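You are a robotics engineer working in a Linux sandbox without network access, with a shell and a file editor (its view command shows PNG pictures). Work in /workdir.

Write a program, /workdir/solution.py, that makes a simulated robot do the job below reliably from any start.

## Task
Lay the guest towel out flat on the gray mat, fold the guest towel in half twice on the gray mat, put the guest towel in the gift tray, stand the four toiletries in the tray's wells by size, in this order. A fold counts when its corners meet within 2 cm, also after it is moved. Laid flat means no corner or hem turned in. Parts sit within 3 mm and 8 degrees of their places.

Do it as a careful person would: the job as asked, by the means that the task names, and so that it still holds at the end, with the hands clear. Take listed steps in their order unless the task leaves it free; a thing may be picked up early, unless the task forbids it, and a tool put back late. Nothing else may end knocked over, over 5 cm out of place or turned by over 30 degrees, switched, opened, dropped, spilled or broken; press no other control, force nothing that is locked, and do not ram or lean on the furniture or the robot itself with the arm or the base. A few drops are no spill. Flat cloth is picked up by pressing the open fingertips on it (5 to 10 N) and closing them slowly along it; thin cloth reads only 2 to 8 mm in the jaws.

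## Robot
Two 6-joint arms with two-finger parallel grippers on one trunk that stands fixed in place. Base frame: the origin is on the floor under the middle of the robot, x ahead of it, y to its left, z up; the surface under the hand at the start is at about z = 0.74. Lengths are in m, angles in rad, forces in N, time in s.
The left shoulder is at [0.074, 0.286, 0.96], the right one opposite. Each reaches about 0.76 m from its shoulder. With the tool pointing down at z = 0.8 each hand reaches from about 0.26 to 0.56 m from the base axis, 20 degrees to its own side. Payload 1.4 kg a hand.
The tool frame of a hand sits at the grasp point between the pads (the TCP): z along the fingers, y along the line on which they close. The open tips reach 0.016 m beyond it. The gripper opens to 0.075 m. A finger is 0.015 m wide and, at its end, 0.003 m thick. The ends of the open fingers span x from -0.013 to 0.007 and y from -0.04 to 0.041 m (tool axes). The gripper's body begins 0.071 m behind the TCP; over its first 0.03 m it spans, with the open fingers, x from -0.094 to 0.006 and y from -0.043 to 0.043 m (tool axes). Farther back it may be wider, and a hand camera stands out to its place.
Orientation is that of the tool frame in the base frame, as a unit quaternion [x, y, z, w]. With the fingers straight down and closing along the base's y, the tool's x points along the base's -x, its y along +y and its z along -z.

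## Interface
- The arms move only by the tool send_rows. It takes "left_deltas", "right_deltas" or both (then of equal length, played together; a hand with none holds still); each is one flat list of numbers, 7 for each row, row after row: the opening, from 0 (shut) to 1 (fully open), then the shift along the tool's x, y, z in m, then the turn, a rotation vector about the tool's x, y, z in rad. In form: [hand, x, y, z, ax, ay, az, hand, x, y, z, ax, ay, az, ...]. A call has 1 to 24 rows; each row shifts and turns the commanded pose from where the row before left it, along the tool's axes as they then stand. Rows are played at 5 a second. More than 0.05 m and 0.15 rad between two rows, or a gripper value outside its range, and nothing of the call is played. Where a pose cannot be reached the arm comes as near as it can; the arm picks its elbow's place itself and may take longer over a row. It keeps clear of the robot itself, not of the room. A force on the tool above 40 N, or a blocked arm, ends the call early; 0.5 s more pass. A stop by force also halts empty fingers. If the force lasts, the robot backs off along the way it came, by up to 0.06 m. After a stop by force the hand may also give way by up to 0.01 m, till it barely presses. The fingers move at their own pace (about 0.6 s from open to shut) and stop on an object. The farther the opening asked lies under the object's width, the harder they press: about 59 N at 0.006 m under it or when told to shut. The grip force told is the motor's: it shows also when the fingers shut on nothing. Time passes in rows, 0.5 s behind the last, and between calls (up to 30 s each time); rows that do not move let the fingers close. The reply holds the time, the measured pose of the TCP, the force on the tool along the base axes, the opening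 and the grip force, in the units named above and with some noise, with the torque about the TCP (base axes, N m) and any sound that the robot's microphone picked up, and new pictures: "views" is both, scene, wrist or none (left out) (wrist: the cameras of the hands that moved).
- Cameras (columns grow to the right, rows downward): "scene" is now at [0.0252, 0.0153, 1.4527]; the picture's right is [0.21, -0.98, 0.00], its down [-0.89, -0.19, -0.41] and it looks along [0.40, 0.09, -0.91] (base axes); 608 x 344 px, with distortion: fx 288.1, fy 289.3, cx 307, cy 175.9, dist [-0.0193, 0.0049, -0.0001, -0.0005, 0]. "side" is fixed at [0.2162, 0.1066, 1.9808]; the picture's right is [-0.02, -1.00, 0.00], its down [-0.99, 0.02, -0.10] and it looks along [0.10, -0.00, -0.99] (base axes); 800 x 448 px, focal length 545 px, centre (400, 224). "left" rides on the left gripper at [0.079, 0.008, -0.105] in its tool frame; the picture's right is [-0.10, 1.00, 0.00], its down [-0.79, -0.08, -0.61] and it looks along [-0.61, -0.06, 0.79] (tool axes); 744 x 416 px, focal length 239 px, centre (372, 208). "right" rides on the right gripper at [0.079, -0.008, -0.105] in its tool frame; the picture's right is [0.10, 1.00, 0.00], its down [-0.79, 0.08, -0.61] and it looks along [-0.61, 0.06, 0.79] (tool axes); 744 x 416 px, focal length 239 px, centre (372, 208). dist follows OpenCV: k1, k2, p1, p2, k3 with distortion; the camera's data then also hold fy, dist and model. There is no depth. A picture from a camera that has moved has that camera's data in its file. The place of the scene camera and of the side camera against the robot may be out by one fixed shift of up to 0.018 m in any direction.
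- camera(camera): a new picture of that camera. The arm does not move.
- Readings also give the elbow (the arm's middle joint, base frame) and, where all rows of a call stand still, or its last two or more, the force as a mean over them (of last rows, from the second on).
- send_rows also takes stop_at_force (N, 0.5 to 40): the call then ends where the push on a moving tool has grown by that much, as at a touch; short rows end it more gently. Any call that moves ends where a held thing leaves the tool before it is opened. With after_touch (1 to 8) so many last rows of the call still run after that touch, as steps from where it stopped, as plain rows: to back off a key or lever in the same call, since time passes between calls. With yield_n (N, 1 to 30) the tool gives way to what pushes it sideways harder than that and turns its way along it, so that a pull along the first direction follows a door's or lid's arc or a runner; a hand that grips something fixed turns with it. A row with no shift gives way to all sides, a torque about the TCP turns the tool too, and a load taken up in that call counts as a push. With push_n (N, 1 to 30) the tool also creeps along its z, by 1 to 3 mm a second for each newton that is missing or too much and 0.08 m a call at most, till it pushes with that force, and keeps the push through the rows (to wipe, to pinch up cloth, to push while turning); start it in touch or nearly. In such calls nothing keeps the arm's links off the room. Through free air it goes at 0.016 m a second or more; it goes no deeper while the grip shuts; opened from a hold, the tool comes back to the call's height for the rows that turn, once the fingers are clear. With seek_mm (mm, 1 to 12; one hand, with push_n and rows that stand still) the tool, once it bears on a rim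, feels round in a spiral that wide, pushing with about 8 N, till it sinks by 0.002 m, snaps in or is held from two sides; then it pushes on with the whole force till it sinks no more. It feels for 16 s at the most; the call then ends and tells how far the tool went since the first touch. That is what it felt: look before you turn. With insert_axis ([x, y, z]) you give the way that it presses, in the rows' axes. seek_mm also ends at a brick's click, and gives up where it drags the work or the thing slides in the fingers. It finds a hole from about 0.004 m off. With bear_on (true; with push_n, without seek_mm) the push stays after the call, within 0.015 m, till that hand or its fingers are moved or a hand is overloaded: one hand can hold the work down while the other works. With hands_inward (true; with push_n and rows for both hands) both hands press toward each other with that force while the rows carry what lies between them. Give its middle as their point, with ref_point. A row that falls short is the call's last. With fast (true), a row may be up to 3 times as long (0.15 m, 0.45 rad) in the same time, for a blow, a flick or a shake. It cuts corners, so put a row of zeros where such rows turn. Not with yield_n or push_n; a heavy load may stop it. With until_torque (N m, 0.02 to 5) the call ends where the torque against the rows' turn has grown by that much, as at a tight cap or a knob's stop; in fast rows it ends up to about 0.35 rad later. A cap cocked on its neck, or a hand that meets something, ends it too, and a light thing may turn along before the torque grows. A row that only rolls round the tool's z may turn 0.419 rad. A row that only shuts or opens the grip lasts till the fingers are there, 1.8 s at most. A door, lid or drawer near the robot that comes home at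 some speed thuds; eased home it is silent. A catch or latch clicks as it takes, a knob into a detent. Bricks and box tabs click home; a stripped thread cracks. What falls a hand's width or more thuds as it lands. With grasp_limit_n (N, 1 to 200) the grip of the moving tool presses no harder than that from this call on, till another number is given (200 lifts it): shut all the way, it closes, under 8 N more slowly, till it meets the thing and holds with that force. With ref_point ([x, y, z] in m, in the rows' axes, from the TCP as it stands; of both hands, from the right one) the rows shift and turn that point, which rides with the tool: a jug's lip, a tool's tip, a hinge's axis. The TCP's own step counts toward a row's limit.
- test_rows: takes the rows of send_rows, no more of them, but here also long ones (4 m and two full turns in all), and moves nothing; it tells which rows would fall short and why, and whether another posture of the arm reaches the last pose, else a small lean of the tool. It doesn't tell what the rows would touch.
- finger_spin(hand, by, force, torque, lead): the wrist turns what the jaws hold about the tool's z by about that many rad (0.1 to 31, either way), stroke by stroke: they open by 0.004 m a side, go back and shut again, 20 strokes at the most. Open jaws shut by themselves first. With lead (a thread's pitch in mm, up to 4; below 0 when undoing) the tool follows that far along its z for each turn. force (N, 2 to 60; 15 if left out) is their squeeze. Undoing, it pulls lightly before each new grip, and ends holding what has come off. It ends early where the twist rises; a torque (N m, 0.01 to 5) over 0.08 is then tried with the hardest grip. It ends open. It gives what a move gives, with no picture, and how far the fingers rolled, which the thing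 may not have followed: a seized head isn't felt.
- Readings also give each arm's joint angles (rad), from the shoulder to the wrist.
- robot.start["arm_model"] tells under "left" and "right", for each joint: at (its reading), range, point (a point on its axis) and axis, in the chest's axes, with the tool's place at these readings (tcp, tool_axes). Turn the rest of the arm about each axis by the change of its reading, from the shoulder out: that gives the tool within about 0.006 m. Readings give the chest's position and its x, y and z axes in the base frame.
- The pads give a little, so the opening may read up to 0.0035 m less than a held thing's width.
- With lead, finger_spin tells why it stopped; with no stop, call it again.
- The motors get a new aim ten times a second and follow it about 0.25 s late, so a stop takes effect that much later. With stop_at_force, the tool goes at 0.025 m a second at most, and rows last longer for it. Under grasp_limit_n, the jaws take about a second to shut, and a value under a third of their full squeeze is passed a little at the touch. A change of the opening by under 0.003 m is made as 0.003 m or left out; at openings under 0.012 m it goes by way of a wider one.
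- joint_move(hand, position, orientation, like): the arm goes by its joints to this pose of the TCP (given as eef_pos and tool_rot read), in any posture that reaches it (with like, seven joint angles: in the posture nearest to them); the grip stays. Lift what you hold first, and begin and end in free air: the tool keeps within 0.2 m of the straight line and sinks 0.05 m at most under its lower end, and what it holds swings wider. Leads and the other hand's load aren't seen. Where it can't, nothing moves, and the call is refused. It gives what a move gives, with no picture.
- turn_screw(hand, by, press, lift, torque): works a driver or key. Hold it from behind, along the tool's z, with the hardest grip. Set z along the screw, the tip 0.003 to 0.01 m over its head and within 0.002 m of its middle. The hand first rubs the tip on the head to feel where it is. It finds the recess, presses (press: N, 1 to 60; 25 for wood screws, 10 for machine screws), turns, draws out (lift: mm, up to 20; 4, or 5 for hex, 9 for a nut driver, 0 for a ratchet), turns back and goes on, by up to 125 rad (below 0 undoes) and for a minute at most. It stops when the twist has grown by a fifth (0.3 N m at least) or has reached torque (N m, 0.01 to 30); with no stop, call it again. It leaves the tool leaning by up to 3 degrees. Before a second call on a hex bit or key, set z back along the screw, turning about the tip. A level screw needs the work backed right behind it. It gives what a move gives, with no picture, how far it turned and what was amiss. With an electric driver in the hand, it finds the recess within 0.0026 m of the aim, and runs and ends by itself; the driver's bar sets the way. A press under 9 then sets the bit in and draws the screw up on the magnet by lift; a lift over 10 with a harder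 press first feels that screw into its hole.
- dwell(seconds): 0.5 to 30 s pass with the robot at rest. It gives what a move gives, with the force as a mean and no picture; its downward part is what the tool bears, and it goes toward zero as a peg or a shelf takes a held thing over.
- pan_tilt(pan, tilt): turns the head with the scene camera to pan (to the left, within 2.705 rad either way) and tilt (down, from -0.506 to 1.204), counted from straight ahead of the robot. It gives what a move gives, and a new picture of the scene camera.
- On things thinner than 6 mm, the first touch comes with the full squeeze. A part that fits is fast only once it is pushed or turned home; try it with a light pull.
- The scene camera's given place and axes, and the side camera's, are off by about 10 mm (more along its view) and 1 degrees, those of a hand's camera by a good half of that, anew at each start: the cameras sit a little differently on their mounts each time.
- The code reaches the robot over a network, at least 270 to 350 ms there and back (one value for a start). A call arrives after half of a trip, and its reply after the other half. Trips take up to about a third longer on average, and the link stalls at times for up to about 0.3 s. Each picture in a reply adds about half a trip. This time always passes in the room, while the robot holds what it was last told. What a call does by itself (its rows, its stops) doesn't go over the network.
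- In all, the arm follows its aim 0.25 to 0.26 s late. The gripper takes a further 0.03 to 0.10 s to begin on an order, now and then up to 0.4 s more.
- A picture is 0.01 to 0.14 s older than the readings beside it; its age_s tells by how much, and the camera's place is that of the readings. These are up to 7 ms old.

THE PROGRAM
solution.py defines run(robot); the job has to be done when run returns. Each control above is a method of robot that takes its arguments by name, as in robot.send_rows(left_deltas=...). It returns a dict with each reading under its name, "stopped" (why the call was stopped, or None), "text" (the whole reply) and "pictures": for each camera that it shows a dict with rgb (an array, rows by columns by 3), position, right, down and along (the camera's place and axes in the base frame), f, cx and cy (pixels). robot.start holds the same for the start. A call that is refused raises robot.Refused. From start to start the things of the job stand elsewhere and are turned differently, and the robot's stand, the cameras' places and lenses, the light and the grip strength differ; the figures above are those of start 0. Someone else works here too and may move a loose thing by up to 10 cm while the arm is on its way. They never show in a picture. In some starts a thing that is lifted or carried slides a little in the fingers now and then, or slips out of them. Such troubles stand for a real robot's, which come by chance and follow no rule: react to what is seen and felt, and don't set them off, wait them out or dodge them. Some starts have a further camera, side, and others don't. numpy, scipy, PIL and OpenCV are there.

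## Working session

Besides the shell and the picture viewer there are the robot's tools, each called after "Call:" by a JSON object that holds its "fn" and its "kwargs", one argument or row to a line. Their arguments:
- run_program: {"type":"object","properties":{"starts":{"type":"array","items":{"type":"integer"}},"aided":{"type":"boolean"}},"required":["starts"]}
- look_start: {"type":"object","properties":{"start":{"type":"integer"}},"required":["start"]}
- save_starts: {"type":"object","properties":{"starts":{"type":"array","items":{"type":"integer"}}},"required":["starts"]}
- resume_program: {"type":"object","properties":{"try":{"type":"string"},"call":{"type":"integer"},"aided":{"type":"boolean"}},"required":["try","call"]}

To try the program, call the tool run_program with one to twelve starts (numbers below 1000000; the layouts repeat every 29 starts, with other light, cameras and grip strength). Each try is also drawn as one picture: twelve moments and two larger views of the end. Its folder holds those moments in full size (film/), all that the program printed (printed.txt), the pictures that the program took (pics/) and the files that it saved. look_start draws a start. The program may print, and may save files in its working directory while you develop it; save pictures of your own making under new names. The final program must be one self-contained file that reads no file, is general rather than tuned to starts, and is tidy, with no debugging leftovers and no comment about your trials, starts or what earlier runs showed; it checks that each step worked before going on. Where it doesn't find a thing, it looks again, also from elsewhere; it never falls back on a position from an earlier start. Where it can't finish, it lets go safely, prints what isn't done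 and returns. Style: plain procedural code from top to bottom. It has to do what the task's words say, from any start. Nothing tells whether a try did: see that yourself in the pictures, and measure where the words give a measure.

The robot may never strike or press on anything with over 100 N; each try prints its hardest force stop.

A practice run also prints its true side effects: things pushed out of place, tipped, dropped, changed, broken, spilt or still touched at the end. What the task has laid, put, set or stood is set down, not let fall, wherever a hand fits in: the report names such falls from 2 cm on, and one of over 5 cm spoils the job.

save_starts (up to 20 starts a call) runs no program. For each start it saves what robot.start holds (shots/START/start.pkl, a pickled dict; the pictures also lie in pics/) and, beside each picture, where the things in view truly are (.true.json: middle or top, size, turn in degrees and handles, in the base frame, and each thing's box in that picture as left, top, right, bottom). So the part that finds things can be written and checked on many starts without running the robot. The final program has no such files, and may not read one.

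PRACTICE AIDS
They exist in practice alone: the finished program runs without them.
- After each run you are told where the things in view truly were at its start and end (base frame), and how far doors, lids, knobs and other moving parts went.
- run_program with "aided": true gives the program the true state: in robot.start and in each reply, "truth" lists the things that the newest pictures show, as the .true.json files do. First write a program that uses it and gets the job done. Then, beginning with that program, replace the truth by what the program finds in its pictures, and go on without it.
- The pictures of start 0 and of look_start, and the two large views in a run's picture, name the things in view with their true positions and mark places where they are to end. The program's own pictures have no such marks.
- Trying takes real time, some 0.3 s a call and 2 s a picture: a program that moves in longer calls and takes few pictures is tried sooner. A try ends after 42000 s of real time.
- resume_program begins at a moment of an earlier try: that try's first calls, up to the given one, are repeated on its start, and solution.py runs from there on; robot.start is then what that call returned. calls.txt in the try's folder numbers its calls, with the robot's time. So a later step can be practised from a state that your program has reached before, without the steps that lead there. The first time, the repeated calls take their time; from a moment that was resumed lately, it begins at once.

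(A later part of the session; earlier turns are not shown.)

```bash
cd /workdir && ls src tools tmp | head -120 && wc -l src/*.py && cat src/a_base.py src/b_move.py
```

```text
src:
a_base.py
b_move.py
c_see.py
d_survey.py
dev.py
e_tray.py
f_hand.py
g_towel.py
h_cloth.py
i_fold.py
j_things.py
k_wells.py
l_main.py
old
x10.py
x11.py
x12.py
x13.py
x14.py
x15.py
x16.py
x2.py
x3.py
x4.py
x5.py
x6.py
x7.py
x8.py
x9.py
xp.py

tmp:
a.png
armfit.py
armfit2.py
b.png
c.png
c1.py
caltest.py
cam.py
carrycost.py
chain.py
cm.py
cm2.py
col.py
d1.py
d2.py
d3.py
e1.py
ed13.py
ed13b.py
f1.txt
f2.txt
fake_start0
fake_start1
fake_start10
fake_start100
fake_start1044
fake_start1047
fake_start1074
fake_start109
fake_start11
fake_start1112
fake_start117
fake_start12
fake_start13
fake_start14
fake_start15
fake_start151
fake_start16
fake_start160
fake_start17
fake_start1743
fake_start1791
fake_start18
fake_start1819
fake_start1840
fake_start1866
fake_start189
fake_start19
fake_start2
fake_start20
fake_start200
fake_start2016
fake_start2088
fake_start21
fake_start2120
fake_start219
fake_start22
fake_start23
fake_start235
fake_start24
fake_start2440
fake_start2471
fake_start25
fake_start2514
fake_start2546
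fake_start257
fake_start2578
fake_start26
fake_start2608
fake_start2611
fake_start2651
fake_start2681
fake_start269
fake_start27
fake_start2719
fake_start2750
fake_start2764
fake_start28
fake_start29
fake_start3
fake_start30
fake_start31
fake_start312
fake_start314
fake_start329
fake_start36
fake_start38
   139 src/a_base.py
   116 src/b_move.py
   229 src/c_see.py
   147 src/d_survey.py
    76 src/dev.py
    86 src/e_tray.py
   155 src/f_hand.py
   198 src/g_towel.py
   555 src/h_cloth.py
   236 src/i_fold.py
   139 src/j_things.py
   340 src/k_wells.py
    16 src/l_main.py
    80 src/x10.py
    23 src/x11.py
    65 src/x12.py
    52 src/x13.py
    49 src/x14.py
    58 src/x15.py
   100 src/x16.py
   107 src/x2.py
    63 src/x3.py
    69 src/x4.py
    21 src/x5.py
    33 src/x6.py
    37 src/x7.py
    13 src/x8.py
    25 src/x9.py
    25 src/xp.py
  3252 total
import re

import numpy as np
import cv2
from scipy import ndimage
from scipy.spatial import cKDTree
from scipy.spatial.transform import Rotation

HANDS = ("left", "right")
SIDE = {"left": 1.0, "right": -1.0}
UP = np.array([0.0, 0.0, 1.0])
JAW = 0.075
TIP = 0.016
TABLE = 0.74

state = {}


def unit(v):
    v = np.asarray(v, float)
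    return v / np.maximum(np.linalg.norm(v, axis=-1, keepdims=True), 1e-12)


def length(v):
    return np.linalg.norm(v, axis=-1)


def turn(vector):
    return cv2.Rodrigues(np.asarray(vector, float))[0]


def turn_vector(matrix):
    return Rotation.from_matrix(matrix).as_rotvec()


def wrap(angle, period=2 * np.pi):
    return (angle + period / 2) % period - period / 2


def heading(v):
    return float(np.arctan2(v[1], v[0]))


def ray(angle):
    return np.stack([np.cos(angle), np.sin(angle)], -1)


def left_of(v):
    return np.asarray(v)[..., 1::-1] * [-1, 1]


def at(xy, z):
    xy = np.asarray(xy, float)[..., :2]
    return np.concatenate([xy, np.zeros_like(xy[..., :1]) + np.asarray(z)[..., None]], -1)


# ---------------------------------------------------------------- the arms

LOW = np.array([-2.58, -1.535, 0.035, -1.535, 0.035, -2.059])
HIGH = np.array([3.02, 2.059, 3.054, 1.535, 3.106, 2.059])
UPPER_ARM, FOREARM, CROOK = 0.264, np.hypot(0.245, 0.06), np.arctan2(0.06, 0.245)
WRIST = np.array([-0.044, 0.0, -0.1664])


def arm_base(hand):
    return np.array([0.06, 0.3 * SIDE[hand]])


def bearing(hand, p):
    return heading(np.asarray(p)[:2] - arm_base(hand))


def tool_axes(yaw, tilt=0.0, toward=0.0):
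    """Fingers down, turned by yaw, then leaned so that they point toward a heading."""
    lean = turn(np.array([np.sin(toward), -np.cos(toward), 0.0]) * tilt)
    return lean @ turn(UP * yaw) @ np.diag([-1.0, 1.0, -1.0])


def joint_angles(hand, p, R):
    """Joint angles for tool poses (any leading shape), and the arm's spare length."""
    wrist = p + R @ WRIST
    d = wrist[..., :2] - arm_base(hand)
    azimuth = np.arctan2(d[..., 1], d[..., 0])
    out = at(ray(azimuth), 0.0)
    across = at(left_of(out), 0.0)
    z = R[..., 2]
    pitch = np.arctan2((z * out).sum(-1), z[..., 2]) % (2 * np.pi)
    hinge = out * np.cos(pitch)[..., None] - UP * np.sin(pitch)[..., None]
    swing = np.arcsin(np.clip((z * across).sum(-1), -1, 1))
    roll = np.arctan2(-(hinge * R[..., 1]).sum(-1), (hinge * R[..., 0]).sum(-1))
    r = length(d) - 0.02 - 0.074 * np.sin(pitch)
    h = wrist[..., 2] - 0.96 - 0.074 * np.cos(pitch)
    span = np.hypot(r, h)
    bend = np.arccos(np.clip((span ** 2 - UPPER_ARM ** 2 - FOREARM ** 2) / (2 * UPPER_ARM * FOREARM), -1, 1))
    shoulder = np.arctan2(r, h) - np.arctan2(FOREARM * np.sin(bend), UPPER_ARM + FOREARM * np.cos(bend))
    elbow = bend + CROOK
    s = SIDE[hand]
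    q = np.stack([-s * azimuth, shoulder, elbow, pitch - shoulder - elbow, np.pi / 2 + s * swing, -s * roll], -1)
    return q, UPPER_ARM + FOREARM - span


def reach_margin(hand, p, R):
    """How far inside its limits the arm is at these poses, in rad; below zero is out of reach."""
    q, spare = joint_angles(hand, p - state["error"][hand][7:10], R)
    q -= state["error"][hand][:6] * [-SIDE[hand], 1, 1, 1, -SIDE[hand], -SIDE[hand]]
    return np.minimum(np.minimum(q - LOW, HIGH - q).min(-1), spare * 10)


def joint_lines(hand, p, R):
    """Each joint's axis, a point on it, and the lever at which the hand's weight bends it."""
    q = joint_angles(hand, p, R)[0]
    out = at(ray(-SIDE[hand] * q[0]), 0.0)
    across = at(left_of(out), 0.0)
    pitches = np.array([np.pi / 2, q[1], q[1] + q[2] - CROOK, q[1:4].sum(), q[1:4].sum() + np.pi / 2])
    links = np.outer(np.sin(pitches), out) + np.outer(np.cos(pitches), UP)
    points = at(arm_base(hand), 0.96) + np.cumsum(links * [[0.02], [UPPER_ARM], [FOREARM], [0.074], [0]], 0)
    points = np.vstack([at(arm_base(hand), 0.96), points])
    levers = (points[5] + 0.05 * R[:, 2] - points) @ out * [0, 1, 1, 1, 0, 0]
    return [UP, across, across, across, links[4], R[:, 2]], points, levers


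def true_pose(hand, p, R, error=None, lines=None):
    """Where the tool really is at a reading; error holds six joint offsets, a sag and a shift."""
    error = state["error"][hand] if error is None else error
    axes, points, levers = lines or joint_lines(hand, p, R)
    for k in range(5, -1, -1):
        bent = turn(axes[k] * (error[k] + error[6] * levers[k]))
        p, R = points[k] + bent @ (p - points[k]), bent @ R
    return p + error[7:10], R


def reading_for(hand, p, R):
    """The reading at which the tool really is at this pose."""
    read_p, read_R = p, R
    for _ in range(4):
        got_p, got_R = true_pose(hand, read_p, read_R)
        read_p, read_R = read_p + p - got_p, turn(turn_vector(R @ got_R.T)) @ read_R
    return read_p, read_R


# ---------------------------------------------------------------- moving

def reading(hand, reply=None):
    reply = reply or state["reply"]
    return np.array(reply[hand + "_eef_pos"]), Rotation.from_quat(reply[hand + "_tool_rot"]).as_matrix()


def measured(hand):
    return true_pose(hand, *reading(hand))


def fingertip(hand):
    p, R = measured(hand)
    return p + R[:, 2] * TIP


def grip_width(hand):
    return state["reply"][hand + "_grip_width"]


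def begin(robot):
    state.clear()
    state.update(robot=robot, reply=robot.start, head=np.zeros(6), cast={}, solids={}, things={}, berth=0.0)
    state["error"] = {h: np.zeros(13) for h in HANDS}
    state["mount"] = {h: np.zeros(3) for h in HANDS}
    state["sent"] = {h: reading(h) for h in HANDS}
    state["aim"] = {h: reading(h) for h in HANDS}
    state["jaw"] = {h: min(grip_width(h), JAW) for h in HANDS}


def step(p=None, R=None, jaw=None, rows=1):
    """One leg of a path; what is left out stays as it was."""
    return p, R, jaw, rows


def move(paths, speed=0.045, views=None, **options):
    """Play paths of equally many legs, one for each hand that moves; speed is in m a row.

    Returns whether they were played to their end."""
    fast = speed > 0.045
    spin = 0.33 if fast else 0.125
    poses = {h: [(*state["aim"][h], state["jaw"][h])] for h in paths}
    for legs in zip(*paths.values()):
        ends, count = {}, 1
        for hand, (p, R, jaw, rows) in zip(paths, legs):
            p0, R0, jaw0 = poses[hand][-1]
            shift = np.zeros(3) if p is None else np.asarray(p, float) - p0
            twist = np.zeros(3) if R is None else turn_vector(R0.T @ R)
            ends[hand] = shift, twist, 0.0 if jaw is None else jaw - jaw0
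            count = max(count, rows, int(np.ceil(max(length(shift) / speed, length(twist) / spin) - 1e-6)))
        for hand, (shift, twist, widen) in ends.items():
            p0, R0, jaw0 = poses[hand][-1]
            poses[hand] += [(p0 + shift * t, R0 @ turn(twist * t), jaw0 + widen * t)
                            for t in np.arange(1, count + 1) / count]
    total, first, misses = len(next(iter(poses.values()))) - 1, 0, 0
    while first < total:
        last = min(first + 24, total)
        call, sent = dict(options), {}
        for hand, track in poses.items():
            rows, sent[hand] = [], [state["sent"][hand]]
            for before, (p, R, jaw) in zip(track[first:last], track[first + 1:last + 1]):
                p0, R0 = sent[hand][-1]
                still = length(p - before[0]) < 1e-9 and np.abs(R - before[1]).max() < 1e-9
                p1, R1 = (p0, R0) if still else reading_for(hand, p, R)
                shift, twist = R0.T @ (p1 - p0), turn_vector(R0.T @ R1) * (not still)
                scale = 1 / max(1, length(shift) / (0.149 if fast else 0.0495), length(twist) / (0.44 if fast else 0.148))
                rows += [np.clip(jaw / JAW, 0, 1), *shift * scale, *twist * scale]
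                sent[hand].append((p0 + R0 @ shift * scale, R0 @ turn(twist * scale)))
            call[hand + "_deltas"] = [float(v) for v in rows]
        if fast:
            call["fast"] = True
        if views and last == total:
            call["views"] = views
        reply = state["reply"] = state["robot"].send_rows(**call)
        short = {h: int(row) for h, row in re.findall(r"(left|right) hand out of reach.*?row (\d+)", reply["text"])}
        played = min(short.values(), default=last - first)
        for hand, track in poses.items():
            state["sent"][hand] = sent[hand][played]
            state["aim"][hand], state["jaw"][hand] = track[first + played][:2], track[first + played][2]
            p, R = reading(hand)
            astray = length(p - sent[hand][played][0]) > (0.05 if state["jaw"][hand] == 0 else 0.03)
            if reply["stopped"] or hand in short or "push_n" in options or astray:
                row = np.argmin([length(q - p) + 0.1 * length(turn_vector(R.T @ Q)) - 1e-6 * k
                                 for k, (q, Q) in enumerate(sent[hand])])
                state["sent"][hand] = p, R if hand in short or reply["stopped"] else sent[hand][row][1]
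                state["aim"][hand] = true_pose(hand, *state["sent"][hand])
                if reply["stopped"]:
                    state["jaw"][hand] = track[first + max(row, 1)][2]
        first, misses = first + max(played, 1), misses + bool(short)
        if reply["stopped"] or misses > 8:
            return False
    return all(length(state["aim"][h][0] - track[-1][0]) < 0.015 for h, track in poses.items()) or not short


def correct(goals, views=None, gain=1.0):
    """Aim the soft arms past their goals (position and axes) by what they miss.

    Each joint comes to rest from the same side every time, so that its friction repeats."""
    paths = {}
    for hand, (p, R) in goals.items():
        (now_p, now_R), (aim_p, aim_R) = measured(hand), state["aim"][hand]
        shift, twist = p - now_p, turn_vector(R @ now_R.T)
        aim_p = aim_p + shift * min(gain, 0.04 / max(length(shift), 1e-9))
        aim_R = turn(twist * min(0.8 * gain, 0.15 / max(length(twist), 1e-9))) @ aim_R
        back = true_pose(hand, aim_p, aim_R, np.array([1, -1, -1, 1, -1, 1, 0, 0, 0, 0]) * 0.012)
        paths[hand] = [step(*back, rows=2), step(), step(aim_p, aim_R, rows=2), step(rows=3)]
    return move(paths, views=views)


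def settle(goals, within=0.002, tries=2):
    for _ in range(tries):
        off = {h: (p, R) for h, (p, R) in goals.items()
               if length(p - measured(h)[0]) > within or length(turn_vector(R @ measured(h)[1].T)) > 0.025}
        if not off or not correct(off):
            break
```

```bash
cd /workdir && cat src/f_hand.py src/g_towel.py
```

```text
# ---------------------------------------------------------------- room for the hands

PLATE_EDGE, PLATE_TOP, PLATE_HALF = 0.16, 0.875, 0.45
SAFE, ROLL = 0.875, 1.95
EASES = np.stack(np.meshgrid([0, 0.12, -0.12, 0.25, -0.25, 0.45, -0.45, 0.7, -0.7], np.arange(-18, 19) * 0.08,
                             np.arange(-18, 19) * 0.08), -1).reshape(-1, 3)


def grip_axes(angles):
    """Tool axes from yaw, cant (the fingers lean along their closing line) and tilt (they lean toward the yaw)."""
    return Rotation.from_euler("ZXY", np.asarray(angles, float) * [1, 1, -1] + [0, 0, np.pi]).as_matrix()


def grip_angles(R):
    yaw, cant, rest = Rotation.from_matrix(R).as_euler("ZXY")
    return np.array([yaw, cant, wrap(np.pi - rest)])


def box_points(low, high, count):
    grid = np.stack(np.meshgrid(*[np.linspace(a, b, n) for a, b, n in zip(low, high, count)], indexing="ij"), -1)
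    return grid[((grid == low) | (grid == high)).any(-1)]


def hand_points(hand, jaw):
    """Points on the fingers, the gripper's body, the camera and the wrist, in the tool frame."""
    along = np.linspace(0.15, 1, 6)[:, None, None]
    base = box_points([-0.06, 0, -0.06], [0.013, 0.024, -0.06], (4, 2, 1))
    tip = np.column_stack([np.interp(base[:, 0], [-0.06, 0.013], [-0.007, 0.007]), base[:, 1] / 8, np.full(len(base), TIP)])
    finger = (tip + along * (base - tip)).reshape(-1, 3) + [0, jaw / 2, 0]
    camera = box_points([-0.012, -0.012, -0.018], [0.018, 0.012, 0.012], (2, 2, 2)) @ turn([0, 0.66, 0])
    camera = np.vstack([camera, np.outer([0.3, 0.6], [-0.09, 0, 0.02])]) + [0.088, 0.009 * SIDE[hand], -0.116]
    ring = at(ray(np.arange(8) * np.pi / 4) * 0.04, 0.0) + WRIST * [1, 1, 0]
    return np.vstack([finger, finger * [1, -1, 1], box_points([-0.1, -0.058, -0.105], [0.012, 0.058, -0.062], (5, 5, 2)),
                      camera, ring - UP * 0.13, ring - UP * 0.17, ring - UP * 0.21])


def clearance(points, without=()):
    """How far points are from the table, the robot's plate and all that stands on the table."""
    x, z = points[..., 0], points[..., 2]
    gap = np.minimum(z - MAT_TOP, np.maximum(x - PLATE_EDGE, np.maximum(z - PLATE_TOP, np.abs(points[..., 1]) - PLATE_HALF)))
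    for name, (pose, half, rounding, top) in state["solids"].items():
        low = z < top + 0.02
        if name not in without and low.any():
            beside = box_distance(in_frame(points[low], pose), half) - rounding - state["berth"] * (rounding > 0)
            gap[low] = np.minimum(gap[low], np.maximum(beside, z[low] - top))
    return gap


def shortfall(hand, tips, axes, jaw=0.0, without=()):
    """By how much fingertip poses miss the arm's reach or the room that the hand needs; zero where they don't."""
    places = tips - axes[..., 2] * TIP
    lack = np.maximum(1 - reach_margin(hand, places, axes) / 0.09, 0)
    tried = np.argsort(lack, kind="stable")[:np.clip((lack == 0).sum(), 12, 300)]
    points = hand_points(hand, jaw)
    room = clearance(places[tried, None] + points @ axes[tried].transpose(0, 2, 1), without)
    lack += 20
    lack[tried] += np.maximum(np.minimum(0.007, (TIP - points[:, 2]) * 0.1) - room, 0).max(-1) / 0.003 - 20
    return np.where(lack < 1e-9, 0.0, lack)


def cheapest(options, cost, lack_of):
    """The cheapest option that lacks nothing, and its cost; failing that, the nearest one, at a cost above 10."""
    best = None, np.inf
    for part in filter(len, np.split(np.argsort(cost), [1, 40, 300, 1200, 4000])):
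        lack = lack_of(options[part])
        price = np.where(lack > 0, 10 + lack + 0.1 * cost[part], cost[part])
        if price.min() < best[1]:
            best = options[part[price.argmin()]], price.min()
        if best[1] < 10:
            break
    return best


def eased(hand, tip, wish, jaw=0.0, without=()):
    """The angles nearest to the wished ones that reach and room allow at a fingertip place, and their cost."""
    yaw = bearing(hand, tip) + np.clip(wrap(wish[0] - bearing(hand, tip)), -ROLL, ROLL)
    options = np.array([yaw, wish[1], wish[2]]) + EASES
    cost = length(EASES * [1.2, 0.45, 1]) + 5 * (np.abs(options[:, 1]) > 1.45)
    return cheapest(options, cost, lambda angles: shortfall(hand, tip, grip_axes(angles), jaw, without))


def tip_step(tip, R, jaw=None, rows=1):
    return step(np.asarray(tip) - R[:, 2] * TIP, R, jaw, rows)


def air_step(hand, tip, wish, jaw=None, rows=1):
    angles = eased(hand, tip, wish, state["jaw"][hand] if jaw is None else jaw)[0]
    return tip_step(tip, grip_axes(angles), jaw, rows)


def aimed_tip(hand):
    p, R = state["aim"][hand]
    return p + R[:, 2] * TIP


def unwound(hand, tip, angles):
    """The angles with the yaw as the wrist has to turn to it."""
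    return np.array([bearing(hand, tip) + wrap(angles[0] - bearing(hand, tip)), angles[1], angles[2]])


def aimed_angles(hand):
    return unwound(hand, aimed_tip(hand), grip_angles(state["aim"][hand][1]))


def sweep(hand, start, end, count):
    """Evenly spaced places from one to another that keep round the arm's own base."""
    run = np.linspace(0, 1, count + 1)
    turned, out = (a + (b - a) * run for a, b in zip(*[(bearing(hand, p), length(p[:2] - arm_base(hand))) for p in (start, end)]))
    return at(arm_base(hand) + ray(turned) * out[:, None], start[2] + (end[2] - start[2]) * run)


def way(hand, tip, wish, jaw=None):
    """A path over everything on the table to a fingertip place."""
    start, first, last = aimed_tip(hand), aimed_angles(hand), unwound(hand, tip, wish)
    near = length(tip[:2] - start[:2]) < 0.04 and abs(last[0] - first[0]) < 0.3
    places = sweep(hand, *(at(p, max(p[2], 0 if near else SAFE)) for p in (start, tip)), 4)
    path = [air_step(hand, place, first + (last - first) * k / 4, jaw if k == 4 else None) for k, place in enumerate(places)]
    return path + [air_step(hand, tip, wish, jaw)]


def travel(goals, jaw=None, views=None):
    """Take hands to their goals (fingertip place and wished angles) by way of a safe height."""
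    rest = [step(rows=3 if views else 1)]
    there = move({h: way(h, np.asarray(tip, float), wish, jaw) + rest for h, (tip, wish) in goals.items()}, 0.09, views)
    for hand in goals:
        (p, R), (sent_p, sent_R) = reading(hand), state["sent"][hand]
        if length(p - sent_p) > 0.014 or length(turn_vector(R @ sent_R.T)) > 0.05:
            state["sent"][hand], state["aim"][hand] = (p, R), measured(hand)
    return there


def park(hands):
    """Take hands out of the way and of the head's view: together, and where that fails, one after the other."""
    for group in [hands] + [[hand] for hand in hands] * 2:
        away = [h for h in group if length(state["aim"][h][0] - PARK[h][0]) > 0.03]
        if away:
            travel({h: (PARK[h][0] - UP * TIP, grip_angles(PARK[h][1])) for h in away}, JAW)


def peek_pose(hand, eye, target):
    """The fingertip place and angles with which a hand's camera shows a target from a place, and their cost."""
    eye = at(eye, max(eye[2], (PLATE_TOP + 0.05) * (eye[0] < PLATE_EDGE + 0.06)))
    angles = np.stack(np.meshgrid(bearing(hand, eye) + np.linspace(-1.9, 1.9, 27), np.linspace(-0.9, 0.9, 7),
                                  np.linspace(-0.6, 1.0, 17)), -1).reshape(-1, 3)
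    axes = grip_axes(angles)
    sight = (target - eye) @ axes
    tips = eye - axes @ [0.079, 0.008 * SIDE[hand], -0.105 - TIP]
    ahead, aside = np.arctan2(-sight[:, 0], sight[:, 2]), np.abs(sight[:, 1] / length(sight))
    cost = 8 * np.maximum(np.abs(ahead - 0.5) - 0.28, 0) + 2 * aside ** 2 + 8 * ramp(ahead, 0.3, 0.45) * np.maximum(aside - 0.08, 0)
    cost += np.abs(angles - aimed_angles(hand) * [1, 0, 0]) @ [0.1, 0.5, 0.2]
    cost += 20 * (tips[:, 2] - np.abs(axes[:, 2, 1]) * JAW / 2 < target[2] + 0.028)
    best, price = cheapest(np.arange(len(cost)), cost, lambda k: shortfall(hand, tips[k], axes[k], JAW))
    return (tips[best], angles[best]), price

# ---------------------------------------------------------------- seeing the towel

LONG, SHORT, CLOTH_TOP = 0.376, 0.258, 0.745


def cloth(view):
    glare = (view["rgb"][..., 2] > 245) * (view["yellow"] < -0.04)
    return ramp(np.maximum(-view["yellow"], 2.6 * view["red"] * glare), 0.12, 0.22) * (view["red"] > -0.05) * ~view["hidden"]


def outline(view, centre, size, cell, z=CLOTH_TOP):
    """The rim of the largest patch of cloth around a place, anticlockwise, and which of its points are really seen."""
    grid = plan_grid(cell, centre - size, centre + size)
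    pixels = project(view, at(grid, z))
    mask = grown(grown(sample(cloth(view), pixels) > 0.5, 1), -1)
    rims = cv2.findContours(mask.astype(np.uint8), cv2.RETR_EXTERNAL, cv2.CHAIN_APPROX_NONE)[0]
    rim = max(rims, key=cv2.contourArea)[:, 0, ::-1] if rims else []
    if len(rim) * cell < 0.08:
        return None, None
    blind = sample(view["hidden"], pixels, 1.0) > 0
    blind[[0, -1]] = blind[:, [0, -1]] = True
    points, shown = grid[rim[:, 0], rim[:, 1]], ~grown(blind, 3)[rim[:, 0], rim[:, 1]]
    run = np.append(0, np.cumsum(length(np.roll(points, -1, 0) - points)))
    even = np.searchsorted(run, np.arange(0, run[-1], 0.002)) % len(points)
    points, shown = points[even], shown[even]
    return (points, shown) if area(points) > 0 else (points[::-1], shown[::-1])


def area(rim):
    return 0.5 * (left_of(rim) * np.roll(rim, -1, 0)).sum()


def bends(rim, span):
    """Which way an anticlockwise rim runs on and back from each of its points, and the angle within."""
    onward, back = unit(np.roll(rim, -span, 0) - rim), unit(np.roll(rim, span, 0) - rim)
    return onward, back, np.arctan2((left_of(onward) * back).sum(1), (onward * back).sum(1)) % (2 * np.pi)


def tips(rim, shown):
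    """The rim's pointed places: where, their angle, and which way the rim runs on from them and back."""
    span = min(16, len(rim) // 5)
    angle = bends(rim, span)[2]
    sharpest = (angle == ndimage.minimum_filter1d(angle, span, mode="wrap")) & (angle < 2.3) & shown
    found = []
    for k in np.nonzero(sharpest)[0]:
        around = np.roll(rim, span + 2 - k, 0)[:2 * span + 5]
        on, back = unit(around[-3:].mean(0) - around[span + 5:span + 8].mean(0)), unit(around[:3].mean(0) - around[span - 3:span].mean(0))
        nose = around[span - 3:span + 8]
        found.append(dict(at=nose[np.argmin(nose @ (on + back))], angle=angle[k], index=k, on=on, back=back))
    return found


def towel_outline(thick=0.004):
    """The rim of the towel, which lies so thick, and which of its points are really seen; looks from elsewhere if it has to."""
    for view in other_views():
        rim, shown = outline(view, state["mat"][:2], 0.6, 0.002, MAT_TOP + thick)
        if rim is not None:
            floor = ground(rim.mean(0))
            return (rim, shown) if floor == MAT_TOP else outline(view, state["mat"][:2], 0.6, 0.002, floor + thick)
    raise LookupError("the towel is not to be seen")


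def drift(view, rim, spot, size, z=CLOTH_TOP):
    """How far a hand camera sees the cloth around a spot shifted from this rim; None where they don't match."""
    near, shown = outline(view, spot, size + 0.03, 0.0015, z)
    near = [] if near is None else near[shown & (length(near - spot) < size)]
    if len(near) < 15:
        return None
    tree, shift = cKDTree(np.vstack([rim, (rim + np.roll(rim, 1, 0)) / 2])), np.zeros(2)
    for cell, blur in ((0.003, 0.005), (0.0005, 0.003)):
        shifts = shift + plan_grid(cell, [-6 * cell] * 2, [6.5 * cell] * 2).reshape(-1, 2)
        match = np.exp(-0.5 * (tree.query(near - shifts[:, None])[0] / blur) ** 2).mean(1)
        shift = shifts[np.argmax(match - (length(shifts) / 0.05) ** 2)]
    return shift if match.max() > 0.35 else None


def bow(rim, a, b):
    """How far the rim strays from the straight line between two of its points."""
    first, last = (np.argmin(length(rim - p)) for p in (a, b))
    between = np.roll(rim, -first, 0)[:(last - first) % len(rim) + 1]
    return np.abs((between - a) @ left_of(unit(b - a))).max()


def corners_of(rim):
    """Where the sides of a four-sided rim meet: near left, near right, far right, far left."""
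    angle = wrap(np.radians(cv2.minAreaRect(rim.astype(np.float32))[2]), np.pi / 2)
    corners = []
    for k in np.argmax(rim @ ray(angle + np.pi * np.array([0.75, 1.25, 1.75, 0.25])).T, 0):
        around = np.roll(rim, -k, 0)
        sides = [cv2.fitLine(part.astype(np.float32), cv2.DIST_L2, 0, 1e-4, 1e-4)[:, 0] for part in (around[7:35], around[-34:-6])]
        normals = np.array([left_of(side[:2]) for side in sides])
        square = abs(np.linalg.det(normals)) > 0.7
        corners.append(np.linalg.solve(normals, [n @ side[2:] for n, side in zip(normals, sides)]) if square else rim[k])
    return np.array(corners, float)


def unevenness(rim, shown, size):
    """How far the rim is from a rectangle of this size (ahead, sideways); 1 is the limit."""
    corners = corners_of(rim)
    after = np.roll(corners, -1, 0)
    sides = length(after - corners) - np.tile(size[::-1] - 0.007, 2)
    diagonals = length(corners[:2] - corners[2:]) - length(size - 0.007)
    cut = cKDTree(rim).query(corners)[0]
    bows = [bow(rim, a, b) for a, b in zip(corners, after)]
    return np.array([np.abs(sides).max() / 0.015, np.abs(diagonals).max() / 0.018, cut.max() / 0.0088, max(bows) / 0.016, 2.0 * (~shown).any()])


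def corner_near(view, guess, ahead, outward, z):
    """Where a hand camera sees the corner that points ahead and outward, near a guess; None if it doesn't."""
    rim, shown = outline(view, guess, 0.09, 0.0015, z)
    if rim is None or not shown.any():
        return None
    a, b = ((rim[shown] - guess) @ np.column_stack([ahead, outward])).T
    tip = np.argmax(a + 0.6 * b)
    hem = a[(np.abs(b - b[tip] + 0.025) < 0.017) & (np.abs(a - a[tip]) < 0.012)]
    side = b[(np.abs(a - a[tip] + 0.017) < 0.01) & (np.abs(b - b[tip]) < 0.01)]
    return guess + ahead * np.median(hem) + outward * np.median(side) if min(len(hem), len(side)) > 3 else None


def edge_near(view, guess, ahead, outward, z):
    """Like corner_near, for a corner that is hidden: by the hem that runs up to it."""
    rim, shown = outline(view, guess - outward * 0.04, 0.09, 0.0015, z)
    a, b = ((rim[shown] - guess) @ np.column_stack([ahead, outward])).T if rim is not None else np.zeros((2, 0))
    on = (np.abs(a) < 0.035) & (np.abs(b + 0.047) < 0.035)
    if on.sum() < 12:
        return None
    a, b = a[on], b[on]
    slope = ((a - a.mean()) * (b - b.mean())).sum() / (((b - b.mean()) ** 2).sum() + 0.002)
    return guess + ahead * np.median(a - slope * b)


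def packet_pose(rim, expected):
    """The middle and heading of a four-sided rim, the heading nearest to an expected one, and half its length and width."""
    angle = expected + wrap(np.radians(cv2.minAreaRect(rim.astype(np.float32))[2]) - expected, np.pi / 2)
    low, high = np.percentile(in_frame(rim, np.array([0.0, 0.0, angle])), [2, 98], axis=0)
    return np.append(from_frame((low + high) / 2, np.array([0.0, 0.0, angle])), angle), (high - low) / 2


def steps_along(light):
    """How sharply a picture changes from row to row, along the straight piece that shows it best."""
    v, u = np.meshgrid(np.arange(-14, 15), np.arange(-14, 15))
    found = []
    for slope in np.linspace(-0.6, 0.6, 11):
        across, along = u * np.cos(slope) + v * np.sin(slope), v * np.cos(slope) - u * np.sin(slope)
        odd = across * np.exp(-0.5 * (across / 1.2) ** 2 - 0.5 * (along / 6) ** 2)
        found.append(np.abs(cv2.filter2D(light, -1, (2 * odd / np.abs(odd).sum()).astype(np.float32))))
    return np.max(found, 0)


def corner_stack(view, guess, axes, z):
    """The top layer's corner and those that stick out from under it, along two outward axes, and how smooth the top is.

    None if the picture doesn't show them."""
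    cell = 0.00075
    grid = plan_grid(cell, (-0.085, -0.085), (0.04, 0.04))
    pixels = project(view, at(guess + grid @ axes, z))
    on, blind = grown(grown(sample(cloth(view), pixels) > 0.5, 2), -2), sample(view["hidden"], pixels, 1.0) > 0
    if blind[length(grid + 0.008) < 0.02].any() or on.mean() < 0.15:
        return None
    light = sample(view["light"], pixels)
    steps = steps_along(light), steps_along(light.T.copy()).T
    strength = np.maximum(*steps)
    limit = max(0.012, 3 * np.percentile(strength[on], 25))
    labels = ndimage.label(grown(on & (strength < limit), -1))[0]
    top = labels == 1 + np.bincount(labels[(grid < -0.025).all(-1)], minlength=2)[1:].argmax()
    i, j = np.unravel_index(np.argmax(np.where(top, grid.sum(-1), -1)), top.shape)
    runs = steps[0][i:, max(j - 4, 0):j + 1].mean(1), steps[1][max(i - 4, 0):i + 1, j:].mean(0)
    corner = grid[i, j] + cell * np.array([np.argmax((run > limit) & (run >= np.roll(run, -1))) for run in runs])
    inner = (np.abs(grid - corner + 0.028) < 0.02).all(-1) & ~grown(blind, 8)
    rim = max(cv2.findContours(grown(grown(on, -1), 1).astype(np.uint8), cv2.RETR_EXTERNAL, cv2.CHAIN_APPROX_NONE)[0], key=len)
    rim = grid[rim[:, 0, 1], rim[:, 0, 0]]
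    rim = rim if area(rim) > 0 else rim[::-1]
    onward, back, angle = bends(rim, 7)
    sharp = (angle == ndimage.minimum_filter1d(angle, 7, mode="wrap")) & (angle < 2.15) & ((onward + back).max(1) < 0.2)
    outer = np.vstack([rim[sharp & (rim > -0.045).all(1)], rim[np.argmax(rim.sum(1))]])
    return np.vstack([corner + [0.0012, 0.0], outer - 0.001]), top[inner].sum() / max(inner.sum(), 300)


def widest(points):
    return length(points[:, None] - points).max()


def peek_at_stack(corner, axes, z):
    """Look down on stacked corners with a hand's camera; returns what corner_stack tells, or None."""
    middle, options = corner - 0.01 * axes.sum(0), []
    for hand in [h for h in HANDS if length(middle - arm_base(h)) < 0.68]:
        for extra, eye in ((0.0, (0.02, 0.02, 0.16)), (0.5, (0.02, 0.02, 0.19)), (0.6, (-0.01, 0.03, 0.17)), (0.6, (0.03, -0.01, 0.17))):
            goal, cost = peek_pose(hand, at(middle + eye[:2] @ axes, z + eye[2]), at(middle, z))
            options.append((cost + extra + 2 * length(middle - arm_base(hand)) + 0.3 * (hand == "right"), hand, goal))
    for cost, hand, goal in sorted(options, key=lambda option: option[0])[:4]:
        park([other for other in HANDS if other != hand])
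        if cost < 12 and travel({hand: goal}, JAW, "wrist"):
            found = corner_stack(seen(hand), corner, axes, z)
            dev_stack(found, corner, axes, cost)
            if found:
                return found
    return None
```

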